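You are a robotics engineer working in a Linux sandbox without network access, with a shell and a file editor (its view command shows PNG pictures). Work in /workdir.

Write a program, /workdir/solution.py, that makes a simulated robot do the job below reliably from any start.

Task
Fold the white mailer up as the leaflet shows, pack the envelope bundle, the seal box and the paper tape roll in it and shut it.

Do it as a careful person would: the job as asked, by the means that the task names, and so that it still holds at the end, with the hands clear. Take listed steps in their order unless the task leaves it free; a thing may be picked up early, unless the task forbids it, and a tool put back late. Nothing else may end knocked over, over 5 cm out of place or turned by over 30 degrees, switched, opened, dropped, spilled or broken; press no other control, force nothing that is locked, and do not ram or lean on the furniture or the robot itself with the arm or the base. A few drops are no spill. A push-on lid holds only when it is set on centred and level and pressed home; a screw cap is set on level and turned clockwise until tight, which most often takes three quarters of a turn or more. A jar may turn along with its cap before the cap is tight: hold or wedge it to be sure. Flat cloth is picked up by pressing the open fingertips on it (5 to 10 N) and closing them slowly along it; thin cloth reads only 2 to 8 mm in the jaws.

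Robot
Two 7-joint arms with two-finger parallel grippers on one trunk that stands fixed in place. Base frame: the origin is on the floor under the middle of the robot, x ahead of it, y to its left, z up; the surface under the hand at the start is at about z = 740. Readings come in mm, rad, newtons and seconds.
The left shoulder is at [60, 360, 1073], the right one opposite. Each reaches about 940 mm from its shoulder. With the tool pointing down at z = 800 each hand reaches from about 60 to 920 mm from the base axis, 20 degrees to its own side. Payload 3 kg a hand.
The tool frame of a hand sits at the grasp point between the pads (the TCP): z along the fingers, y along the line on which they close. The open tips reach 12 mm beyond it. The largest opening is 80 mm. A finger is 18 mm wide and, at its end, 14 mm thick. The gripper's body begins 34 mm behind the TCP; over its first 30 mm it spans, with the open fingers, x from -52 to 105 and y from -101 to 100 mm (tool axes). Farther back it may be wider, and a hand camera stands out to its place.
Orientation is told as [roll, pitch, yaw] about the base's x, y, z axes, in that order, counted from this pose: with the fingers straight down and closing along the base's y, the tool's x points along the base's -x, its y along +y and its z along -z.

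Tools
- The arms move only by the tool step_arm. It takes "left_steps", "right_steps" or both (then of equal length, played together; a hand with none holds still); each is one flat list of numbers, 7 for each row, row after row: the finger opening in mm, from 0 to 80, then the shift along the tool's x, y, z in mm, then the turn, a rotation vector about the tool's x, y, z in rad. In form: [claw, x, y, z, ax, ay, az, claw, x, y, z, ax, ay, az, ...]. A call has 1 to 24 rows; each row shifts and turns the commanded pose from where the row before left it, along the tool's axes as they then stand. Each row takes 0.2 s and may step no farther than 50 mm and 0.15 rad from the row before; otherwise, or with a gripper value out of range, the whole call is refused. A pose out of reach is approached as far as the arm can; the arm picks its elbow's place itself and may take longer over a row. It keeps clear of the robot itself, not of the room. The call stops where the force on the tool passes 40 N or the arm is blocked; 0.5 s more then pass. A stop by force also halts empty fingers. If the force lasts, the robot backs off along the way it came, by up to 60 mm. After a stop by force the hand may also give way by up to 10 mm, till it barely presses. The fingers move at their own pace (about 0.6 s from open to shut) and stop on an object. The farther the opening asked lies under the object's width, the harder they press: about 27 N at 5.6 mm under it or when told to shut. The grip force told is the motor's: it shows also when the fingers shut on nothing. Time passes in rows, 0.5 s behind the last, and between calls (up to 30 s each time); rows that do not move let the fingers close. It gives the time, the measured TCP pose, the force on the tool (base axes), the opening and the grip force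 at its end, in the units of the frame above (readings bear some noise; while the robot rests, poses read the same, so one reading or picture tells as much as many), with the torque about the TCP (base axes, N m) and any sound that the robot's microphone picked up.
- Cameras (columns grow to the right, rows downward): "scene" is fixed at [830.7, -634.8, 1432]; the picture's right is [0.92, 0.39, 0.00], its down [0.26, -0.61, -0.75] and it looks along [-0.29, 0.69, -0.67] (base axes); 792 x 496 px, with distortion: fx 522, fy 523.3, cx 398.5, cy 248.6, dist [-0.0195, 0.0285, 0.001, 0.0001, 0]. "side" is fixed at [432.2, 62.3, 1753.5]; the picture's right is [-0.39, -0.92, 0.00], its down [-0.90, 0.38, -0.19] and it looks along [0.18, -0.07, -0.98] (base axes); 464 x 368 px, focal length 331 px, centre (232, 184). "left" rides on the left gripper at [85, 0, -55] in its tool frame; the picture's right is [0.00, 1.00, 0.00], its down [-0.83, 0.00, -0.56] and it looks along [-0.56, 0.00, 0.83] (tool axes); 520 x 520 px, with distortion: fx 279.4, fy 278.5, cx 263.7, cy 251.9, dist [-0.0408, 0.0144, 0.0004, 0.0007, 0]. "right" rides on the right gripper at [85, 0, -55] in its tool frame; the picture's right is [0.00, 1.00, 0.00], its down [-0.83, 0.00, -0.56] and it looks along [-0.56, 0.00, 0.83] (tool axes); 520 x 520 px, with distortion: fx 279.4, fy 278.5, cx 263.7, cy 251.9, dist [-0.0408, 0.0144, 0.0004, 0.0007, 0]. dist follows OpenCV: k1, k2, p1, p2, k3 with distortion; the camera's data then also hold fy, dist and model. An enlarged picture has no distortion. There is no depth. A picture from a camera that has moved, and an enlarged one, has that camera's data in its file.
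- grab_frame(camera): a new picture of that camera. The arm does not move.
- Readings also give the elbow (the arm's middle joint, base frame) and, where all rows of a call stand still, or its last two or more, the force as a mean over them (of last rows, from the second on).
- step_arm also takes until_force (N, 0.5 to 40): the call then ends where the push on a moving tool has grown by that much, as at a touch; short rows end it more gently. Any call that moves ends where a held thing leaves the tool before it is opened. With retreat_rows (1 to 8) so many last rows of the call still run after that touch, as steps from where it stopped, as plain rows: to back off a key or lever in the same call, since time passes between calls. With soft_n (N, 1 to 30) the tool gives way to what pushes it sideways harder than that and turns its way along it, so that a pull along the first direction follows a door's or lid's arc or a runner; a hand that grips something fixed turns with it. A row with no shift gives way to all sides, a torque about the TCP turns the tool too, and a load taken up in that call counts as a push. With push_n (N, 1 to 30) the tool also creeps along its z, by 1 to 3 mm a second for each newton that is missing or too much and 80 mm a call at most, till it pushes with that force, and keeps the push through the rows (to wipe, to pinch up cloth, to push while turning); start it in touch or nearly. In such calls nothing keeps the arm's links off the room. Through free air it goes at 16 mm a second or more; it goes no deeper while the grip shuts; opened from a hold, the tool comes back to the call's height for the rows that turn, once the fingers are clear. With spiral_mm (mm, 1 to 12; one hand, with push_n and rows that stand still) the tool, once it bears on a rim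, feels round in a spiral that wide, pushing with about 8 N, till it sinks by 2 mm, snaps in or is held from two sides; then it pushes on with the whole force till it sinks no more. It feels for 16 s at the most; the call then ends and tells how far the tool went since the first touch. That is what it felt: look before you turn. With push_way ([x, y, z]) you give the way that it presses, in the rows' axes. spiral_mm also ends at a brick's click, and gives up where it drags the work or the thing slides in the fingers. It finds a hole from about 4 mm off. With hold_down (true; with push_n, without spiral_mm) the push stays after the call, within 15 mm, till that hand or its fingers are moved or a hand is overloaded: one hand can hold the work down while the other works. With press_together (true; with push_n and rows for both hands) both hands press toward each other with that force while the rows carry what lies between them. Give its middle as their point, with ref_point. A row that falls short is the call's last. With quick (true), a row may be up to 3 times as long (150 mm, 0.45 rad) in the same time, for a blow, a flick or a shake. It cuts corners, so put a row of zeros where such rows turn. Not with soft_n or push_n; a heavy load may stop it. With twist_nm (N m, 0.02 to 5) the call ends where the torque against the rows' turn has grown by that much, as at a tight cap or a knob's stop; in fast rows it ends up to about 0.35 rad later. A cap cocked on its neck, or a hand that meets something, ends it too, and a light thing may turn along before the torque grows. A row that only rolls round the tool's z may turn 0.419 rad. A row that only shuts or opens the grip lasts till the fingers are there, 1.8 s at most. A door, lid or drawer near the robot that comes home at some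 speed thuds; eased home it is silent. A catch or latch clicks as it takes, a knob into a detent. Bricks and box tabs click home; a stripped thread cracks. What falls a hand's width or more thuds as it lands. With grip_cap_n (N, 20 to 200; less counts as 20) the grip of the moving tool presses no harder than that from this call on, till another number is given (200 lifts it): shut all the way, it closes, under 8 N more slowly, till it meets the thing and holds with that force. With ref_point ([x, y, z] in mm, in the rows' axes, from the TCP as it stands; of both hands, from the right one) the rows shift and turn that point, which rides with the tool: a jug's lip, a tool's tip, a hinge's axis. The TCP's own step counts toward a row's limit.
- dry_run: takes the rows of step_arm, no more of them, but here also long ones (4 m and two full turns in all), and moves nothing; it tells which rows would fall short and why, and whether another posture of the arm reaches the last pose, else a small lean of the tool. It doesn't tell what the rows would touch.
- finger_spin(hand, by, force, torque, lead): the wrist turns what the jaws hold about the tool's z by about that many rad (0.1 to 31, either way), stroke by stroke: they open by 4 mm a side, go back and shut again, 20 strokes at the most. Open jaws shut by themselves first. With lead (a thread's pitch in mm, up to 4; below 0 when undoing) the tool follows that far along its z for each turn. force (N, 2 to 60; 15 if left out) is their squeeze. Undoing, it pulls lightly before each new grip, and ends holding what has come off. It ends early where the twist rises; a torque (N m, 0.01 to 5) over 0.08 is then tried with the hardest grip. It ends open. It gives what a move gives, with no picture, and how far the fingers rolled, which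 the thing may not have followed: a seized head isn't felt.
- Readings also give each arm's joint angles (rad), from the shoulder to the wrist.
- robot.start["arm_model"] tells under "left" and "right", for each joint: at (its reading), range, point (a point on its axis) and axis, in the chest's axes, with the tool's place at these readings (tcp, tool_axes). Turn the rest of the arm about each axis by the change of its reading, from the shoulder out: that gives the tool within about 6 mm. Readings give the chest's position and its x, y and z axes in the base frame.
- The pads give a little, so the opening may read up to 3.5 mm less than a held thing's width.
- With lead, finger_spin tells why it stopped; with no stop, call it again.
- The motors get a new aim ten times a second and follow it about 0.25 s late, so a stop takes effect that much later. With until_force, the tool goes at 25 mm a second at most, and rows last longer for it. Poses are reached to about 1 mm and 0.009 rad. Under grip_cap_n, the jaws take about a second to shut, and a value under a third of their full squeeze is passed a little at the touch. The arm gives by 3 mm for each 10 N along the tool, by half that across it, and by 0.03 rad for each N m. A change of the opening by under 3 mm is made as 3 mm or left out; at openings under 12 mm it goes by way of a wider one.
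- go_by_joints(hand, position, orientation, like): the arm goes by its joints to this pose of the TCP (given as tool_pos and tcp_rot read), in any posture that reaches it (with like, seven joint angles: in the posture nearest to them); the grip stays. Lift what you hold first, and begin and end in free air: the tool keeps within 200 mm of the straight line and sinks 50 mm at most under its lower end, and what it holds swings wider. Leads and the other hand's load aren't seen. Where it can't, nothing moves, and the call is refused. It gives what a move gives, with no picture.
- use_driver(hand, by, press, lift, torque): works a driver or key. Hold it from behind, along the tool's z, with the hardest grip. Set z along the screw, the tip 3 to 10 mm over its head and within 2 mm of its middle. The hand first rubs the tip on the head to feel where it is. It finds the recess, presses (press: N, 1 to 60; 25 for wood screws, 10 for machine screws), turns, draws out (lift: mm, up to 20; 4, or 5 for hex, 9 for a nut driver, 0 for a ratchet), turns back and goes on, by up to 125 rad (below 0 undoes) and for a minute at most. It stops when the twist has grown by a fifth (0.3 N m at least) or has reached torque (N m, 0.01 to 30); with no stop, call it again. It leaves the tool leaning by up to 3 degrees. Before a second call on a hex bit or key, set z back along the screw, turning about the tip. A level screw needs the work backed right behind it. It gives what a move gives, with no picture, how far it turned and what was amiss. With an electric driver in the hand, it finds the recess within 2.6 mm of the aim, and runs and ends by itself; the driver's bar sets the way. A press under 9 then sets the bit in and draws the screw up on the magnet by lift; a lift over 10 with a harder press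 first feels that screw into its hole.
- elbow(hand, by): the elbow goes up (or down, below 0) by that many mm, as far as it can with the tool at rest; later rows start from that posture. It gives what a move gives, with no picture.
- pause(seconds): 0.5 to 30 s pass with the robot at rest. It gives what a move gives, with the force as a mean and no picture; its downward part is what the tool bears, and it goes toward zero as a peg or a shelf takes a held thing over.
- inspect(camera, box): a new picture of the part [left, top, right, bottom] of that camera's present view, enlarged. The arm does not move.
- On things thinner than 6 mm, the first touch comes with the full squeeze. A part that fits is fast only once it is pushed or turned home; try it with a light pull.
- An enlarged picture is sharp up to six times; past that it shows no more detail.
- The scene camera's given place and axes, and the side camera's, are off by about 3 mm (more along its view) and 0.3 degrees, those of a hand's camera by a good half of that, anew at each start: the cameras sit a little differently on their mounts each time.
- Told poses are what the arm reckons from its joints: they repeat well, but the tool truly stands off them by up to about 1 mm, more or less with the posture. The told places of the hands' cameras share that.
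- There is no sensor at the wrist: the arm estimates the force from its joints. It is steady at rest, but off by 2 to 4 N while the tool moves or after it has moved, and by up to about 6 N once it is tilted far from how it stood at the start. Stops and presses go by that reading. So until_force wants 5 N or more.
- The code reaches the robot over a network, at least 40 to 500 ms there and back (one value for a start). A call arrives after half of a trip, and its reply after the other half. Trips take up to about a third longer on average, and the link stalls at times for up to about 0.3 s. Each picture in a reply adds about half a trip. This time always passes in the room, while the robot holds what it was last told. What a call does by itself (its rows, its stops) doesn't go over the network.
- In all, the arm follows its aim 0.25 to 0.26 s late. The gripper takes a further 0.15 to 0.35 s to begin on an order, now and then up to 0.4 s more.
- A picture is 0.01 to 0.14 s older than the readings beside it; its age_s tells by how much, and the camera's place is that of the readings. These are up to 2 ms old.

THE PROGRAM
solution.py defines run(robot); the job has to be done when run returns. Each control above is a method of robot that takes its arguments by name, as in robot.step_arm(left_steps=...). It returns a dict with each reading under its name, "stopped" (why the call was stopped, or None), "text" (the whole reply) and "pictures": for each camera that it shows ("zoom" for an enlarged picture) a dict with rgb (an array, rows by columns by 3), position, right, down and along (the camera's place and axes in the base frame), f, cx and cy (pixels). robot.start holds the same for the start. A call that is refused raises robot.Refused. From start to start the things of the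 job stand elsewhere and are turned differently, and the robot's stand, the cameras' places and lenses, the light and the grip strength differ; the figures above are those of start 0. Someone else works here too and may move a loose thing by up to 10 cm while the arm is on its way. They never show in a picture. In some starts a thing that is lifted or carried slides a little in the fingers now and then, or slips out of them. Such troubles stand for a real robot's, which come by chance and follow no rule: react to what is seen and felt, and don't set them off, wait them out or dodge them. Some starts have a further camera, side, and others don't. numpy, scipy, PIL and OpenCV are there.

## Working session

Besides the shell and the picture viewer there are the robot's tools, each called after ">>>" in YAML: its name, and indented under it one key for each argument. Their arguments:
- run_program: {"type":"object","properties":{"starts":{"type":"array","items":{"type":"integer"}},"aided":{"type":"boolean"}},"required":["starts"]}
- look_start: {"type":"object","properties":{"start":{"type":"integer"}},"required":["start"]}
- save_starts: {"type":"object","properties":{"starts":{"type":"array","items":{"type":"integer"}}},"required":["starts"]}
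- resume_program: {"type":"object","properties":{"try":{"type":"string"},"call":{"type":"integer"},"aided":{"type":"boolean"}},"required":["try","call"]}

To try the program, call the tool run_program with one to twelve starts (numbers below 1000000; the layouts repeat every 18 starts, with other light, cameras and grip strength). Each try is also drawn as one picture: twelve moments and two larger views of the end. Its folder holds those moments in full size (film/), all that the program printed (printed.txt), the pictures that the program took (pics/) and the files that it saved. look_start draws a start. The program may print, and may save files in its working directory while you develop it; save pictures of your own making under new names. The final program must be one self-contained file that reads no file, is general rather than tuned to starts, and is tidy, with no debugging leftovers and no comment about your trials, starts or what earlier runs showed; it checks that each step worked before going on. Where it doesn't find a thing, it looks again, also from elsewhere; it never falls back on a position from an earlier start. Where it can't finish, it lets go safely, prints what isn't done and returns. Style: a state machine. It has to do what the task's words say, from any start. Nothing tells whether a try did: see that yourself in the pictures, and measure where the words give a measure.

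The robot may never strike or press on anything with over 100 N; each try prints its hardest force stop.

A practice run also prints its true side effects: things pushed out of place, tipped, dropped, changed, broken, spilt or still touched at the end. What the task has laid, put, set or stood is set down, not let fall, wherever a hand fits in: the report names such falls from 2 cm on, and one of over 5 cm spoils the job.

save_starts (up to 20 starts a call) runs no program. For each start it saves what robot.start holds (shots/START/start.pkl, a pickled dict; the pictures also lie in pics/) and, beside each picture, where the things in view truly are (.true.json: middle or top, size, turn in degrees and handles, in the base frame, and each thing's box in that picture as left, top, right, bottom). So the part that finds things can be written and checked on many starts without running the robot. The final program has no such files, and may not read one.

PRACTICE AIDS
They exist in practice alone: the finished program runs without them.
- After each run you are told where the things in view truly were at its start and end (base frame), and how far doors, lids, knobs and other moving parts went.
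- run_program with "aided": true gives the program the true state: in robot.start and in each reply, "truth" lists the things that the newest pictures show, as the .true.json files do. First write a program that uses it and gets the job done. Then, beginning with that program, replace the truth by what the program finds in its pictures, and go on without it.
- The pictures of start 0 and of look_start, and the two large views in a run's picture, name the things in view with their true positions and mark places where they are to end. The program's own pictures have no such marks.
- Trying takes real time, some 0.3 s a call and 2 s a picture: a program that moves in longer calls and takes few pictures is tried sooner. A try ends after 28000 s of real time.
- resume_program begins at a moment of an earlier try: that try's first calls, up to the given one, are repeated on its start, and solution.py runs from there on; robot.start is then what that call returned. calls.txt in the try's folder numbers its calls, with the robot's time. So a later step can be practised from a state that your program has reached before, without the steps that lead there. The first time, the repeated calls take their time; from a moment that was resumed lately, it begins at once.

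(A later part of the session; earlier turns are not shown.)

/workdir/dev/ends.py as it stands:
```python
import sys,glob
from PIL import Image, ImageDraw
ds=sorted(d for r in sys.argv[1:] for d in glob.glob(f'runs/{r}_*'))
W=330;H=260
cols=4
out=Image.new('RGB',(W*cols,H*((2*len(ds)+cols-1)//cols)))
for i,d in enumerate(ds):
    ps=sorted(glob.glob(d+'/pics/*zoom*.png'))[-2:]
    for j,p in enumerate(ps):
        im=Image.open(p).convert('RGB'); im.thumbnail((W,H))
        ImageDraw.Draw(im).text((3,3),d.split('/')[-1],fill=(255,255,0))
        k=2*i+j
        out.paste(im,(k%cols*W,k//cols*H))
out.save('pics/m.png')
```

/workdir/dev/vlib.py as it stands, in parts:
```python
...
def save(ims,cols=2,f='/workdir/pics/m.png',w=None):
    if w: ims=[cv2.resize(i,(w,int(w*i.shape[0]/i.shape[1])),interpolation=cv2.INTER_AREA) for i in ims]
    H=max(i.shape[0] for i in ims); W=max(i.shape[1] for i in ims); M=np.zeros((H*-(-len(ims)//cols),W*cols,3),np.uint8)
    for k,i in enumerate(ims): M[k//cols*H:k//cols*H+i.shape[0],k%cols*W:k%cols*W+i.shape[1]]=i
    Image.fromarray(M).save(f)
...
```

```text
truly, at the end (base frame, mm): white mailer middle [539.0, 23.0, 741.0], turned -89.0 degrees; envelope bundle middle [545.0, 22.0, 751.0], turned -90.0 degrees; white mailer inside top [543.0, 24.0, 743.0], turned -89.0 degrees; seal box middle [534.0, 22.0, 768.0], turned 91.0 degrees; paper tape roll middle [536.0, 23.0, 784.0], turned 143.0 degrees; gusset envelope left flap middle [550.0, -330.0, 741.0], turned to -0.0 degrees (shut 90.0, open 0.0); gusset envelope left gusset middle [550.0, -360.0, 741.0], turned to -0.0 degrees (shut 90.0, open 0.0); gusset envelope bottom flap middle [433.0, -450.0, 741.0], turned to 0.0 degrees (shut 90.0, open 0.0); gusset envelope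 bottom gusset middle [481.0, -450.0, 741.0], turned to 0.0 degrees (shut 90.0, open 0.0); gusset envelope middle [550.0, -450.0, 741.0], turned -90.0 degrees; white mailer right wall top middle [540.0, -57.0, 805.0], turned to 87.4 degrees (shut 90.0, open 0.0); white mailer left wall top middle [538.0, 104.0, 805.0], turned to 88.5 degrees (shut 90.0, open 0.0); white mailer right front ear middle [511.0, -57.0, 772.0], turned to 89.4 degrees (shut 90.0, open 0.0); white mailer left front ear middle [509.0, 103.0, 772.0], turned to 89.4 degrees (shut 90.0, open 0.0); gusset envelope top gusset middle [619.0, -450.0, 741.0], turned to 0.0 degrees (shut 90.0, open 0.0); white mailer left outer wall middle [538.0, 107.0, 773.0], turned to 89.6 degrees (shut 90.0, open 0.0)
truly, parts that move: white mailer lid turns from 90 (shut) to 0 (open) degrees: -0 at the start, -43.5 to 91.5 on the way, 91.5 at the end; white mailer right lid wing turns from 90 (shut) to 0 (open) degrees: 0 at the start, 0 to 168.9 on the way, 97.8 at the end; white mailer tuck flap turns from 90 (shut) to 0 (open) degrees: -0 at the start, -1.6 to 115.6 on the way, 88.1 at the end; white mailer back wall turns from 90 (shut) to 0 (open) degrees: -0 at the start, -0 to 150.8 on the way, 91.1 at the end; white mailer right back ear turns from 90 (shut) to 0 (open) degrees: 0 at the start, -38.8 to 149.8 on the way, 89.5 at the end; white mailer left lid wing turns from 90 (shut) to 0 (open) degrees: 0 at the start, 0 to 169.5 on the way, 98.1 at the end; gusset envelope left flap turns from 90 (shut) to 0 (open) degrees: -0 at the start, -0 to -0 on the way, -0 at the end; white mailer left front ear turns from 90 (shut) to 0 (open) degrees: -0 at the start, -14.8 to 156.2 on the way, 89.4 at the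 end
The mailer is folded, packed and shut.

start 5412: the program ran to its end; ended at 981 s after 477 calls; force stops 0; side effects: none; picture: runs/063_start5412/film.png
truly, at the start (base frame, mm): white mailer middle [567.0, 32.0, 741.0], turned -128.0 degrees; envelope bundle middle [595.0, 348.0, 748.0], turned -17.0 degrees; white mailer inside top [570.0, 30.0, 743.0], turned -128.0 degrees; seal box middle [820.0, 283.0, 748.0], turned -111.0 degrees; paper tape roll middle [651.0, -276.0, 748.0], turned -28.0 degrees; white mailer left front ear middle [565.0, 163.0, 741.0], turned to -0.0 degrees (shut 90.0, open 0.0); white mailer right back ear middle [569.0, -99.0, 741.0], turned to 0.0 degrees (shut 90.0, open 0.0); white mailer right outer wall middle [497.0, -59.0, 741.0], turned to -0.0 degrees (shut 90.0, open 0.0); white mailer right wall top middle [476.0, -86.0, 741.0], turned to -0.0 degrees (shut 90.0, open 0.0); white mailer left wall top middle [659.0, 151.0, 741.0], turned to -0.0 degrees (shut 90.0, open 0.0); white mailer left inner wall middle [680.0, 178.0, 741.0], turned to -0.0 degrees (shut 90.0, open 0.0); white mailer left outer wall middle [638.0, 123.0, 741.0], turned to -0.0 degrees (shut 90.0, open 0.0); white mailer right inner wall middle [455.0, -113.0, 741.0], turned to -0.0 degrees (shut 90.0, open 0.0); white mailer front wall middle [502.0, 83.0, 741.0], turned to 0.0 degrees (shut 90.0, open 0.0); white mailer right lid wing middle [639.0, -143.0, 741.0], turned to 0.0 degrees (shut 90.0, open 0.0); white mailer back wall middle [633.0, -19.0, 741.0], turned to -0.0 degrees (shut 90.0, open 0.0)
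truly, at the end (base frame, mm): white mailer middle [542.0, 46.0, 741.0], turned -90.0 degrees; envelope bundle middle [548.0, 44.0, 751.0], turned 90.0 degrees; white mailer inside top [546.0, 46.0, 743.0], turned -90.0 degrees; seal box middle [538.0, 44.0, 768.0], turned -90.0 degrees; paper tape roll middle [539.0, 45.0, 784.0], turned -59.0 degrees; gusset envelope left flap middle [600.0, -380.0, 741.0], turned to -0.0 degrees (shut 90.0, open 0.0); white mailer left wall top middle [542.0, 126.0, 804.0], turned to 90.5 degrees (shut 90.0, open 0.0); gusset envelope left gusset middle [600.0, -410.0, 741.0], turned to -0.0 degrees (shut 90.0, open 0.0); white mailer right wall top middle [541.0, -34.0, 805.0], turned to 87.3 degrees (shut 90.0, open 0.0); gusset envelope bottom flap middle [483.0, -500.0, 741.0], turned to 0.0 degrees (shut 90.0, open 0.0); white mailer left front ear middle [513.0, 126.0, 772.0], turned to 89.4 degrees (shut 90.0, open 0.0); white mailer right front ear middle [512.0, -34.0, 772.0], turned to 89.4 degrees (shut 90.0, open 0.0); white mailer left outer wall middle [542.0, 129.0, 773.0], turned to 89.6 degrees (shut 90.0, open 0.0); white mailer right outer wall middle [541.0, -38.0, 773.0], turned to 89.6 degrees (shut 90.0, open 0.0); gusset envelope bottom gusset middle [531.0, -500.0, 741.0], turned to 0.0 degrees (shut 90.0, open 0.0); white mailer left inner wall middle [542.0, 122.0, 774.0], turned to 88.9 degrees (shut 90.0, open 0.0)
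truly, parts that move: white mailer left front ear turns from 90 (shut) to 0 (open) degrees: -0 at the start, -17.5 to 156 on the way, 89.4 at the end; white mailer right back ear turns from 90 (shut) to 0 (open) degrees: 0 at the start, -42.9 to 148.4 on the way, 89.5 at the end; white mailer right outer wall turns from 90 (shut) to 0 (open) degrees: -0 at the start, -0.6 to 90.4 on the way, 89.6 at the end; white mailer right wall top turns from 90 (shut) to 0 (open) degrees: -0 at the start, -0.3 to 88.7 on the way, 87.3 at the end; white mailer left wall top turns from 90 (shut) to 0 (open) degrees: -0 at the start, -0 to 92 on the way, 90.5 at the end; white mailer left inner wall turns from 90 (shut) to 0 (open) degrees: -0 at the start, -0.7 to 109.7 on the way, 88.9 at the end; white mailer left outer wall turns from 90 (shut) to 0 (open) degrees: -0 at the start, -0 to 90.4 on the way, 89.6 at the end; white mailer right inner wall turns from 90 (shut) to 0 (open) degrees: -0 at the start, -0.7 to 110.1 on the way, 92.1 at the end
The mailer is folded, packed and shut.

start 7333: the program ran to its end; ended at 946 s after 490 calls; force stops 1, the hardest at 40 N; side effects: none; picture: runs/063_start7333/film.png
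truly, at the start (base frame, mm): white mailer middle [560.0, -76.0, 741.0], turned 43.0 degrees; envelope bundle middle [451.0, 211.0, 748.0], turned -114.0 degrees; white mailer inside top [557.0, -74.0, 743.0], turned 43.0 degrees; seal box middle [650.0, 170.0, 748.0], turned 24.0 degrees; paper tape roll middle [547.0, -310.0, 748.0], turned 22.0 degrees; white mailer right lid wing middle [518.0, 109.0, 741.0], turned to 0.0 degrees (shut 90.0, open 0.0); white mailer tuck flap middle [395.0, 101.0, 741.0], turned to -0.0 degrees (shut 90.0, open 0.0); white mailer left front ear middle [540.0, -206.0, 741.0], turned to -0.0 degrees (shut 90.0, open 0.0); white mailer lid middle [448.0, 44.0, 741.0], turned to -0.0 degrees (shut 90.0, open 0.0); white mailer left outer wall middle [476.0, -155.0, 741.0], turned to -0.0 degrees (shut 90.0, open 0.0); white mailer left wall top middle [450.0, -178.0, 741.0], turned to -0.0 degrees (shut 90.0, open 0.0); white mailer front wall middle [616.0, -137.0, 741.0], turned to 0.0 degrees (shut 90.0, open 0.0); white mailer right back ear middle [580.0, 53.0, 741.0], turned to 0.0 degrees (shut 90.0, open 0.0); white mailer left inner wall middle [425.0, -202.0, 741.0], turned to -0.0 degrees (shut 90.0, open 0.0); white mailer back wall middle [503.0, -16.0, 741.0], turned to -0.0 degrees (shut 90.0, open 0.0); white mailer left back ear middle [429.0, -86.0, 741.0], turned to 0.0 degrees (shut 90.0, open 0.0)
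truly, at the end (base frame, mm): white mailer middle [540.0, -125.0, 741.0], turned -91.0 degrees; envelope bundle middle [545.0, -125.0, 751.0], turned -92.0 degrees; white mailer inside top [544.0, -126.0, 743.0], turned -91.0 degrees; seal box middle [536.0, -125.0, 768.0], turned 89.0 degrees; paper tape roll middle [536.0, -125.0, 784.0], turned -9.0 degrees; gusset envelope left flap middle [549.0, -481.0, 741.0], turned to -0.0 degrees (shut 90.0, open 0.0); gusset envelope left gusset middle [549.0, -510.0, 741.0], turned to -0.0 degrees (shut 90.0, open 0.0); gusset envelope bottom flap middle [433.0, -600.0, 741.0], turned to 0.0 degrees (shut 90.0, open 0.0); gusset envelope bottom gusset middle [481.0, -600.0, 741.0], turned to 0.0 degrees (shut 90.0, open 0.0); gusset envelope middle [549.0, -600.0, 741.0], turned -90.0 degrees; white mailer right wall top middle [538.0, -206.0, 805.0], turned to 88.9 degrees (shut 90.0, open 0.0); white mailer left wall top middle [542.0, -45.0, 805.0], turned to 87.1 degrees (shut 90.0, open 0.0); white mailer right front ear middle [509.0, -205.0, 772.0], turned to 89.4 degrees (shut 90.0, open 0.0); gusset envelope top gusset middle [619.0, -600.0, 741.0], turned to 0.0 degrees (shut 90.0, open 0.0); white mailer left front ear middle [512.0, -45.0, 772.0], turned to 89.4 degrees (shut 90.0, open 0.0); white mailer right outer wall middle [538.0, -209.0, 773.0], turned to 89.6 degrees (shut 90.0, open 0.0)
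truly, parts that move: white mailer right lid wing turns from 90 (shut) to 0 (open) degrees: 0 at the start, 0 to 170.7 on the way, 97.7 at the end; white mailer tuck flap turns from 90 (shut) to 0 (open) degrees: -0 at the start, -1.6 to 115.6 on the way, 88.1 at the end; white mailer left front ear turns from 90 (shut) to 0 (open) degrees: -0 at the start, -14.6 to 154.7 on the way, 89.4 at the end; white mailer lid turns from 90 (shut) to 0 (open) degrees: -0 at the start, -43 to 91.5 on the way, 91.5 at the end; white mailer left outer wall turns from 90 (shut) to 0 (open) degrees: -0 at the start, -0.3 to 90.4 on the way, 89.6 at the end; white mailer left wall top turns from 90 (shut) to 0 (open) degrees: -0 at the start, -0.6 to 88.5 on the way, 87.1 at the end; white mailer front wall turns from 90 (shut) to 0 (open) degrees: 0 at the start, 0 to 143.5 on the way, 89.2 at the end; white mailer right back ear turns from 90 (shut) to 0 (open) degrees: 0 at the start, -38.1 to 152.4 on the way, 89.5 at the end
The mailer is folded, packed and shut.

start 9014: the program ran to its end; ended at 1138 s after 589 calls; force stops 0; side effects: none; picture: runs/063_start9014/film.png
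truly, at the start (base frame, mm): white mailer middle [619.0, -156.0, 741.0], turned -110.0 degrees; envelope bundle middle [560.0, 47.0, 748.0], turned 102.0 degrees; white mailer inside top [623.0, -157.0, 743.0], turned -110.0 degrees; seal box middle [794.0, 44.0, 748.0], turned -154.0 degrees; paper tape roll middle [671.0, -364.0, 748.0], turned 177.0 degrees; white mailer right inner wall middle [557.0, -329.0, 741.0], turned to -0.0 degrees (shut 90.0, open 0.0); white mailer right wall top middle [568.0, -297.0, 741.0], turned to -0.0 degrees (shut 90.0, open 0.0); white mailer right outer wall middle [580.0, -264.0, 741.0], turned to -0.0 degrees (shut 90.0, open 0.0); white mailer right front ear middle [508.0, -225.0, 741.0], turned to -0.0 degrees (shut 90.0, open 0.0); white mailer right back ear middle [661.0, -280.0, 741.0], turned to 0.0 degrees (shut 90.0, open 0.0); gusset envelope left flap middle [649.0, -531.0, 741.0], turned to -0.0 degrees (shut 90.0, open 0.0); white mailer left inner wall middle [682.0, 17.0, 741.0], turned to -0.0 degrees (shut 90.0, open 0.0); gusset envelope left gusset middle [649.0, -560.0, 741.0], turned to -0.0 degrees (shut 90.0, open 0.0); white mailer left wall top middle [670.0, -15.0, 741.0], turned to -0.0 degrees (shut 90.0, open 0.0); white mailer right lid wing middle [741.0, -301.0, 741.0], turned to 0.0 degrees (shut 90.0, open 0.0); gusset envelope bottom flap middle [533.0, -650.0, 741.0], turned to 0.0 degrees (shut 90.0, open 0.0)
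truly, at the end (base frame, mm): white mailer middle [537.0, -167.0, 741.0], turned -93.0 degrees; envelope bundle middle [543.0, -168.0, 751.0], turned 87.0 degrees; white mailer inside top [541.0, -167.0, 743.0], turned -93.0 degrees; seal box middle [531.0, -167.0, 768.0], turned -93.0 degrees; paper tape roll middle [531.0, -166.0, 784.0], turned 142.0 degrees; gusset envelope bottom flap middle [533.0, -650.0, 741.0], turned to 0.0 degrees (shut 90.0, open 0.0); white mailer right wall top middle [532.0, -247.0, 805.0], turned to 89.0 degrees (shut 90.0, open 0.0); white mailer left wall top middle [541.0, -87.0, 805.0], turned to 87.8 degrees (shut 90.0, open 0.0); gusset envelope bottom gusset middle [581.0, -650.0, 741.0], turned to 0.0 degrees (shut 90.0, open 0.0); gusset envelope left flap middle [649.0, -531.0, 741.0], turned to -0.0 degrees (shut 90.0, open 0.0); gusset envelope left gusset middle [649.0, -560.0, 741.0], turned to -0.0 degrees (shut 90.0, open 0.0); white mailer left front ear middle [512.0, -85.0, 772.0], turned to 89.4 degrees (shut 90.0, open 0.0); white mailer right front ear middle [503.0, -245.0, 772.0], turned to 89.4 degrees (shut 90.0, open 0.0); white mailer right outer wall middle [532.0, -250.0, 773.0], turned to 89.6 degrees (shut 90.0, open 0.0); white mailer left outer wall middle [541.0, -83.0, 773.0], turned to 89.6 degrees (shut 90.0, open 0.0); white mailer right inner wall middle [532.0, -243.0, 774.0], turned to 90.3 degrees (shut 90.0, open 0.0)
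truly, parts that move: white mailer right inner wall turns from 90 (shut) to 0 (open) degrees: -0 at the start, -0.8 to 109.4 on the way, 90.3 at the end; white mailer right wall top turns from 90 (shut) to 0 (open) degrees: -0 at the start, -0 to 90.5 on the way, 89 at the end; white mailer right outer wall turns from 90 (shut) to 0 (open) degrees: -0 at the start, -0 to 90.4 on the way, 89.6 at the end; white mailer right front ear turns from 90 (shut) to 0 (open) degrees: -0 at the start, -18 to 155.3 on the way, 89.4 at the end; white mailer right back ear turns from 90 (shut) to 0 (open) degrees: 0 at the start, -38.7 to 153.8 on the way, 89.5 at the end; gusset envelope left flap turns from 90 (shut) to 0 (open) degrees: -0 at the start, -0 to -0 on the way, -0 at the end; white mailer left inner wall turns from 90 (shut) to 0 (open) degrees: -0 at the start, -0.7 to 110.5 on the way, 91.5 at the end; gusset envelope left gusset turns from 90 (shut) to 0 (open) degrees: -0 at the start, -0 to -0 on the way, -0 at the end
While packing the three things: the jaws do not hold the thing.
The mailer is folded, packed and shut.

start 12345: the program ran to its end; ended at 986 s after 514 calls; force stops 0; side effects: none; picture: runs/063_start12345/film.png
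truly, at the start (base frame, mm): white mailer middle [632.0, -137.0, 741.0], turned 147.0 degrees; envelope bundle middle [647.0, 121.0, 748.0], turned -67.0 degrees; white mailer inside top [630.0, -140.0, 743.0], turned 147.0 degrees; seal box middle [464.0, 194.0, 748.0], turned -30.0 degrees; paper tape roll middle [485.0, -461.0, 748.0], turned 61.0 degrees; white mailer tuck flap middle [501.0, -340.0, 741.0], turned to -0.0 degrees (shut 90.0, open 0.0); white mailer left lid wing middle [623.0, -326.0, 741.0], turned to 0.0 degrees (shut 90.0, open 0.0); white mailer lid middle [543.0, -275.0, 741.0], turned to -0.0 degrees (shut 90.0, open 0.0); gusset envelope left flap middle [600.0, -480.0, 741.0], turned to -0.0 degrees (shut 90.0, open 0.0); white mailer left back ear middle [674.0, -261.0, 741.0], turned to 0.0 degrees (shut 90.0, open 0.0); white mailer back wall middle [587.0, -207.0, 741.0], turned to -0.0 degrees (shut 90.0, open 0.0); gusset envelope left gusset middle [600.0, -510.0, 741.0], turned to -0.0 degrees (shut 90.0, open 0.0); white mailer right lid wing middle [463.0, -223.0, 741.0], turned to 0.0 degrees (shut 90.0, open 0.0); white mailer right back ear middle [502.0, -150.0, 741.0], turned to 0.0 degrees (shut 90.0, open 0.0); white mailer left outer wall middle [729.0, -199.0, 741.0], turned to -0.0 degrees (shut 90.0, open 0.0); gusset envelope bottom gusset middle [531.0, -600.0, 741.0], turned to 0.0 degrees (shut 90.0, open 0.0)
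truly, at the end (base frame, mm): white mailer middle [535.0, -168.0, 741.0], turned -96.0 degrees; envelope bundle middle [538.0, -170.0, 751.0], turned -96.0 degrees; white mailer inside top [539.0, -169.0, 743.0], turned -96.0 degrees; seal box middle [528.0, -168.0, 768.0], turned -7.0 degrees; paper tape roll middle [533.0, -167.0, 784.0], turned 24.0 degrees; gusset envelope bottom flap middle [483.0, -600.0, 741.0], turned to 0.0 degrees (shut 90.0, open 0.0); gusset envelope bottom gusset middle [531.0, -600.0, 741.0], turned to 0.0 degrees (shut 90.0, open 0.0); gusset envelope left gusset middle [600.0, -510.0, 741.0], turned to -0.0 degrees (shut 90.0, open 0.0); gusset envelope left flap middle [600.0, -480.0, 741.0], turned to -0.0 degrees (shut 90.0, open 0.0); gusset envelope middle [600.0, -600.0, 741.0], turned -90.0 degrees; white mailer right wall top middle [526.0, -248.0, 805.0], turned to 87.2 degrees (shut 90.0, open 0.0); white mailer left wall top middle [543.0, -88.0, 805.0], turned to 90.2 degrees (shut 90.0, open 0.0); white mailer left front ear middle [514.0, -85.0, 772.0], turned to 89.4 degrees (shut 90.0, open 0.0); white mailer right outer wall middle [526.0, -251.0, 773.0], turned to 89.6 degrees (shut 90.0, open 0.0); white mailer right front ear middle [497.0, -245.0, 772.0], turned to 89.4 degrees (shut 90.0, open 0.0); white mailer left outer wall middle [543.0, -85.0, 773.0], turned to 89.6 degrees (shut 90.0, open 0.0)
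truly, parts that move: white mailer tuck flap turns from 90 (shut) to 0 (open) degrees: -0 at the start, -1.6 to 115.6 on the way, 88.8 at the end; white mailer left lid wing turns from 90 (shut) to 0 (open) degrees: 0 at the start, 0 to 169.9 on the way, 97.9 at the end; white mailer lid turns from 90 (shut) to 0 (open) degrees: -0 at the start, -41.9 to 90.8 on the way, 90.8 at the end; gusset envelope left flap turns from 90 (shut) to 0 (open) degrees: -0 at the start, -0 to -0 on the way, -0 at the end; white mailer left back ear turns from 90 (shut) to 0 (open) degrees: 0 at the start, -39.2 to 154.1 on the way, 89.5 at the end; white mailer back wall turns from 90 (shut) to 0 (open) degrees: -0 at the start, -0 to 150.9 on the way, 91.1 at the end; gusset envelope left gusset turns from 90 (shut) to 0 (open) degrees: -0 at the start, -0 to -0 on the way, -0 at the end; white mailer right lid wing turns from 90 (shut) to 0 (open) degrees: 0 at the start, 0 to 170.1 on the way, 98.1 at the end
While packing the three things: the jaws do not hold the thing.
The mailer is folded, packed and shut.

start 54322: the program ran to its end; ended at 1081 s after 514 calls; force stops 1, the hardest at 40 N; side effects: none; picture: runs/063_start54322/film.png
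truly, at the start (base frame, mm): white mailer middle [487.0, -138.0, 741.0], turned -109.0 degrees; envelope bundle middle [412.0, 116.0, 748.0], turned 177.0 degrees; white mailer inside top [490.0, -139.0, 743.0], turned -109.0 degrees; seal box middle [730.0, 36.0, 748.0], turned 51.0 degrees; paper tape roll middle [500.0, -406.0, 748.0], turned -107.0 degrees; white mailer right back ear middle [531.0, -261.0, 741.0], turned to 0.0 degrees (shut 90.0, open 0.0); white mailer right lid wing middle [612.0, -280.0, 741.0], turned to 0.0 degrees (shut 90.0, open 0.0); white mailer right inner wall middle [428.0, -312.0, 741.0], turned to -0.0 degrees (shut 90.0, open 0.0); white mailer right wall top middle [439.0, -280.0, 741.0], turned to -0.0 degrees (shut 90.0, open 0.0); white mailer right outer wall middle [450.0, -247.0, 741.0], turned to -0.0 degrees (shut 90.0, open 0.0); gusset envelope left flap middle [550.0, -530.0, 741.0], turned to -0.0 degrees (shut 90.0, open 0.0); white mailer left inner wall middle [546.0, 36.0, 741.0], turned to -0.0 degrees (shut 90.0, open 0.0); white mailer left wall top middle [535.0, 4.0, 741.0], turned to -0.0 degrees (shut 90.0, open 0.0); white mailer left front ear middle [442.0, -14.0, 741.0], turned to -0.0 degrees (shut 90.0, open 0.0); gusset envelope left gusset middle [550.0, -560.0, 741.0], turned to -0.0 degrees (shut 90.0, open 0.0); white mailer left outer wall middle [524.0, -29.0, 741.0], turned to -0.0 degrees (shut 90.0, open 0.0)
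truly, at the end (base frame, mm): white mailer middle [539.0, -88.0, 741.0], turned -93.0 degrees; envelope bundle middle [544.0, -87.0, 751.0], turned -94.0 degrees; white mailer inside top [543.0, -88.0, 743.0], turned -93.0 degrees; seal box middle [534.0, -88.0, 768.0], turned 86.0 degrees; paper tape roll middle [537.0, -87.0, 784.0], turned -140.0 degrees; gusset envelope left flap middle [550.0, -530.0, 741.0], turned to -0.0 degrees (shut 90.0, open 0.0); gusset envelope left gusset middle [550.0, -560.0, 741.0], turned to -0.0 degrees (shut 90.0, open 0.0); white mailer right wall top middle [536.0, -168.0, 805.0], turned to 86.5 degrees (shut 90.0, open 0.0); white mailer left wall top middle [543.0, -7.0, 805.0], turned to 88.5 degrees (shut 90.0, open 0.0); white mailer left front ear middle [514.0, -6.0, 772.0], turned to 89.4 degrees (shut 90.0, open 0.0); white mailer right front ear middle [506.0, -166.0, 772.0], turned to 89.4 degrees (shut 90.0, open 0.0); white mailer right outer wall middle [535.0, -171.0, 773.0], turned to 89.6 degrees (shut 90.0, open 0.0); white mailer left outer wall middle [543.0, -4.0, 773.0], turned to 89.6 degrees (shut 90.0, open 0.0); white mailer right inner wall middle [536.0, -164.0, 774.0], turned to 92.8 degrees (shut 90.0, open 0.0); gusset envelope bottom flap middle [433.0, -650.0, 741.0], turned to 0.0 degrees (shut 90.0, open 0.0); white mailer left inner wall middle [543.0, -11.0, 774.0], turned to 90.9 degrees (shut 90.0, open 0.0)
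truly, parts that move: white mailer right back ear turns from 90 (shut) to 0 (open) degrees: 0 at the start, -45.1 to 149.2 on the way, 89.5 at the end; white mailer right lid wing turns from 90 (shut) to 0 (open) degrees: 0 at the start, 0 to 167.4 on the way, 96.5 at the end; white mailer right inner wall turns from 90 (shut) to 0 (open) degrees: -0 at the start, -0.7 to 110.2 on the way, 92.8 at the end; white mailer right wall top turns from 90 (shut) to 0 (open) degrees: -0 at the start, -0.6 to 89.2 on the way, 86.5 at the end; white mailer right outer wall turns from 90 (shut) to 0 (open) degrees: -0 at the start, -1.2 to 90.4 on the way, 89.6 at the end; gusset envelope left flap turns from 90 (shut) to 0 (open) degrees: -0 at the start, -0 to -0 on the way, -0 at the end; white mailer left inner wall turns from 90 (shut) to 0 (open) degrees: -0 at the start, -0.7 to 109 on the way, 90.9 at the end; white mailer left wall top turns from 90 (shut) to 0 (open) degrees: -0 at the start, -0 to 90 on the way, 88.5 at the end
While raising the back wall: the holding hand does not bear on the card.
The mailer is folded, packed and shut.

start 777779: the program ran to its end; ended at 1040 s after 556 calls; force stops 0; side effects: none; picture: runs/063_start777779/film.png
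truly, at the start (base frame, mm): white mailer middle [572.0, 23.0, 741.0], turned -152.0 degrees; envelope bundle middle [470.0, 266.0, 748.0], turned -104.0 degrees; white mailer inside top [574.0, 19.0, 743.0], turned -152.0 degrees; seal box middle [652.0, 338.0, 748.0], turned 103.0 degrees; paper tape roll middle [488.0, -201.0, 748.0], turned 173.0 degrees; white mailer right lid wing middle [566.0, -167.0, 741.0], turned to 0.0 degrees (shut 90.0, open 0.0); white mailer right back ear middle [520.0, -98.0, 741.0], turned to 0.0 degrees (shut 90.0, open 0.0); white mailer right wall top middle [440.0, -48.0, 741.0], turned to -0.0 degrees (shut 90.0, open 0.0); white mailer right inner wall middle [410.0, -64.0, 741.0], turned to -0.0 degrees (shut 90.0, open 0.0); white mailer right outer wall middle [471.0, -32.0, 741.0], turned to -0.0 degrees (shut 90.0, open 0.0); white mailer lid middle [650.0, -122.0, 741.0], turned to -0.0 degrees (shut 90.0, open 0.0); gusset envelope left flap middle [550.0, -330.0, 741.0], turned to -0.0 degrees (shut 90.0, open 0.0); white mailer back wall middle [611.0, -50.0, 741.0], turned to -0.0 degrees (shut 90.0, open 0.0); white mailer front wall middle [533.0, 96.0, 741.0], turned to 0.0 degrees (shut 90.0, open 0.0); white mailer tuck flap middle [687.0, -190.0, 741.0], turned to -0.0 degrees (shut 90.0, open 0.0); white mailer left front ear middle [623.0, 143.0, 741.0], turned to -0.0 degrees (shut 90.0, open 0.0)
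truly, at the end (base frame, mm): white mailer middle [542.0, 27.0, 741.0], turned -88.0 degrees; envelope bundle middle [548.0, 26.0, 751.0], turned -88.0 degrees; white mailer inside top [546.0, 27.0, 743.0], turned -88.0 degrees; seal box middle [535.0, 25.0, 768.0], turned 92.0 degrees; paper tape roll middle [540.0, 26.0, 784.0], turned 139.0 degrees; gusset envelope left flap middle [550.0, -330.0, 741.0], turned to -0.0 degrees (shut 90.0, open 0.0); gusset envelope left gusset middle [550.0, -360.0, 741.0], turned to -0.0 degrees (shut 90.0, open 0.0); gusset envelope bottom flap middle [433.0, -450.0, 741.0], turned to 0.0 degrees (shut 90.0, open 0.0); gusset envelope bottom gusset middle [481.0, -450.0, 741.0], turned to 0.0 degrees (shut 90.0, open 0.0); gusset envelope middle [550.0, -450.0, 741.0], turned -90.0 degrees; white mailer right wall top middle [545.0, -54.0, 805.0], turned to 86.8 degrees (shut 90.0, open 0.0); white mailer left wall top middle [539.0, 107.0, 805.0], turned to 88.9 degrees (shut 90.0, open 0.0); white mailer right front ear middle [516.0, -54.0, 772.0], turned to 89.4 degrees (shut 90.0, open 0.0); gusset envelope top gusset middle [619.0, -450.0, 741.0], turned to 0.0 degrees (shut 90.0, open 0.0); white mailer left front ear middle [510.0, 106.0, 772.0], turned to 89.4 degrees (shut 90.0, open 0.0); white mailer right outer wall middle [545.0, -57.0, 773.0], turned to 89.6 degrees (shut 90.0, open 0.0)
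truly, parts that move: white mailer right lid wing turns from 90 (shut) to 0 (open) degrees: 0 at the start, 0 to 168.6 on the way, 94.8 at the end; white mailer right back ear turns from 90 (shut) to 0 (open) degrees: 0 at the start, -39.8 to 150.6 on the way, 89.5 at the end; white mailer right wall top turns from 90 (shut) to 0 (open) degrees: -0 at the start, -0.7 to 88.5 on the way, 86.8 at the end; white mailer right inner wall turns from 90 (shut) to 0 (open) degrees: -0 at the start, -0.7 to 110.6 on the way, 92.5 at the end; white mailer right outer wall turns from 90 (shut) to 0 (open) degrees: -0 at the start, -0.2 to 90.4 on the way, 89.6 at the end; white mailer lid turns from 90 (shut) to 0 (open) degrees: -0 at the start, -42.1 to 91.5 on the way, 91.5 at the end; gusset envelope left flap turns from 90 (shut) to 0 (open) degrees: -0 at the start, -0 to -0 on the way, -0 at the end; white mailer back wall turns from 90 (shut) to 0 (open) degrees: -0 at the start, -0 to 151.1 on the way, 91.1 at the end
While packing the three things: the jaws do not hold the thing.
The mailer is folded, packed and shut.
```

```bash
cd /workdir; cp solution.py dev/final_062.py
sed -i 's/\[-2:\]/[-1:]/; s/2\*len(ds)/len(ds)/; s/k=2\*i+j/k=i/; s/W=330/W=262/' dev/ends.py; python3 dev/ends.py 063; ls runs/062_start307/pics | grep png | tail -50 | tr '\n' ' '
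```

```text
283_zoom.png 291_zoom.png 292_zoom.png 296_right.png 302_zoom.png 312_zoom.png 321_zoom.png 331_zoom.png 343_zoom.png 366_zoom.png 375_zoom.png 376_zoom.png 381_left.png 385_left.png 391_zoom.png 394_left.png 404_zoom.png 409_left.png 413_left.png 421_zoom.png 424_left.png 433_zoom.png 440_right.png 445_right.png 452_zoom.png 463_zoom.png 464_zoom.png 470_zoom.png 476_right.png 480_right.png 486_zoom.png 489_right.png 499_zoom.png 503_zoom.png 504_zoom.png 507_left.png 512_zoom.png 525_zoom.png 532_zoom.png 533_zoom.png 536_right.png 541_zoom.png 554_zoom.png 561_zoom.png 562_zoom.png 566_left.png 571_zoom.png 583_zoom.png 604_zoom.png 605_zoom.png 
```

View /workdir/pics/m.png

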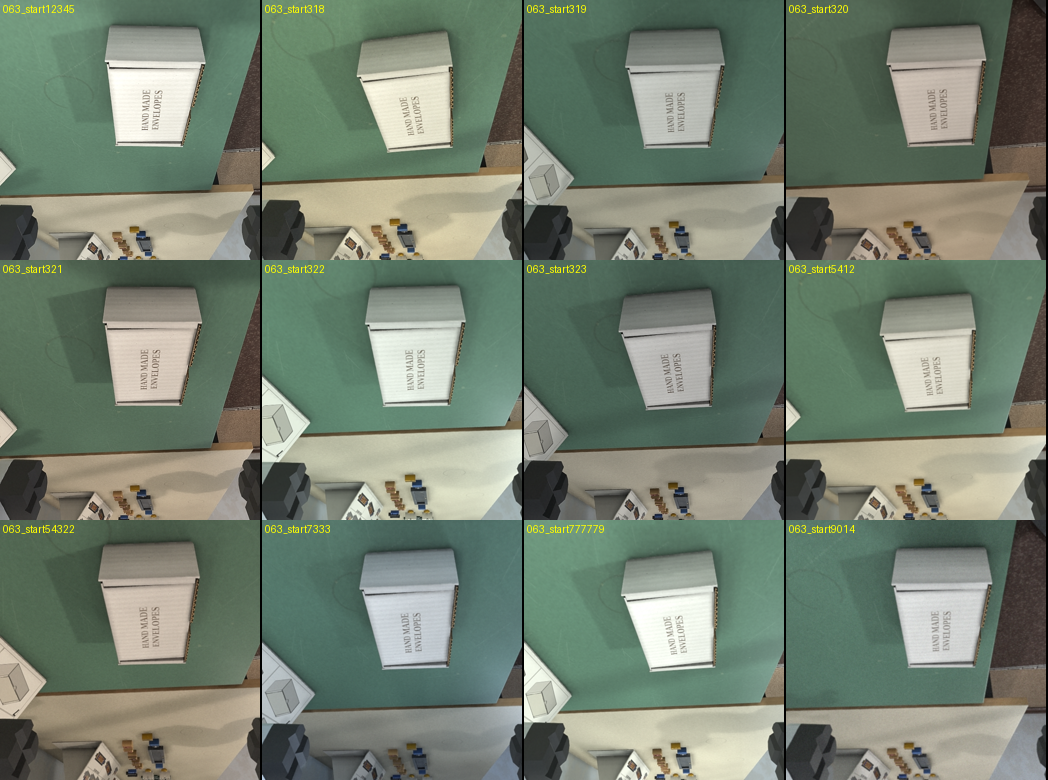

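```bash
cd /workdir; for d in 062_start307 063_start319 063_start9014 063_start12345 063_start777779; do echo $d; ls runs/$d/pics | grep png | tail -46 | head -30 | sed 's/.png//' | tr '\n' ' '; echo; done
```

```text
062_start307
302_zoom 312_zoom 321_zoom 331_zoom 343_zoom 366_zoom 375_zoom 376_zoom 381_left 385_left 391_zoom 394_left 404_zoom 409_left 413_left 421_zoom 424_left 433_zoom 440_right 445_right 452_zoom 463_zoom 464_zoom 470_zoom 476_right 480_right 486_zoom 489_right 499_zoom 503_zoom 
063_start319
309_zoom 341_zoom 350_zoom 351_zoom 356_left 360_left 367_zoom 370_left 379_zoom 386_left 389_left 394_left 398_left 404_zoom 407_left 417_zoom 423_right 427_right 434_zoom 446_zoom 447_zoom 452_zoom 458_right 462_right 467_right 471_right 477_zoom 480_right 490_zoom 494_zoom 
063_start9014
333_zoom 342_zoom 352_zoom 364_zoom 399_zoom 406_zoom 407_zoom 412_left 417_left 423_zoom 426_left 435_zoom 443_left 447_left 455_zoom 465_zoom 466_zoom 472_zoom 478_left 483_left 487_left 494_zoom 497_left 507_zoom 513_right 517_right 523_zoom 526_right 536_zoom 540_zoom 
063_start12345
269_zoom 279_zoom 291_zoom 317_zoom 324_zoom 325_zoom 331_left 335_left 341_zoom 344_left 356_zoom 357_zoom 362_zoom 368_left 374_left 378_left 386_zoom 389_left 399_zoom 405_left 409_left 416_zoom 420_left 429_zoom 436_right 440_right 447_zoom 450_right 459_zoom 463_zoom 
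063_start777779
317_zoom 327_zoom 339_zoom 364_zoom 372_zoom 373_zoom 378_left 382_left 390_zoom 393_left 402_zoom 407_left 412_left 418_zoom 421_left 430_zoom 437_right 441_right 448_zoom 458_zoom 459_zoom 465_zoom 470_right 473_right 478_right 482_right 488_zoom 492_right 501_zoom 505_zoom 
```

```bash
cd /workdir; python3 - <<'E'
from PIL import Image, ImageDraw
rows={'062_start307':'440_right 445_right 452_zoom 470_zoom 476_right','063_start319':'386_left 389_left 423_right 427_right 458_right','063_start9014':'443_left 447_left 455_zoom 472_zoom 478_left','063_start12345':'335_left 341_zoom 344_left 362_zoom 368_left','063_start777779':'437_right 441_right 448_zoom 465_zoom 470_right'}
W=240
out=Image.new('RGB',(W*5,W*5))
for i,(d,ps) in enumerate(rows.items()):
    for j,p in enumerate(ps.split()):
        im=Image.open(f'runs/{d}/pics/{p}.png').convert('RGB'); im.thumbnail((W,W))
        ImageDraw.Draw(im).text((3,3),d[9:]+' '+p,fill=(255,255,0))
        out.paste(im,(j*W,i*W))
out.save('pics/m.png')
E
```

```text
(no output)
```

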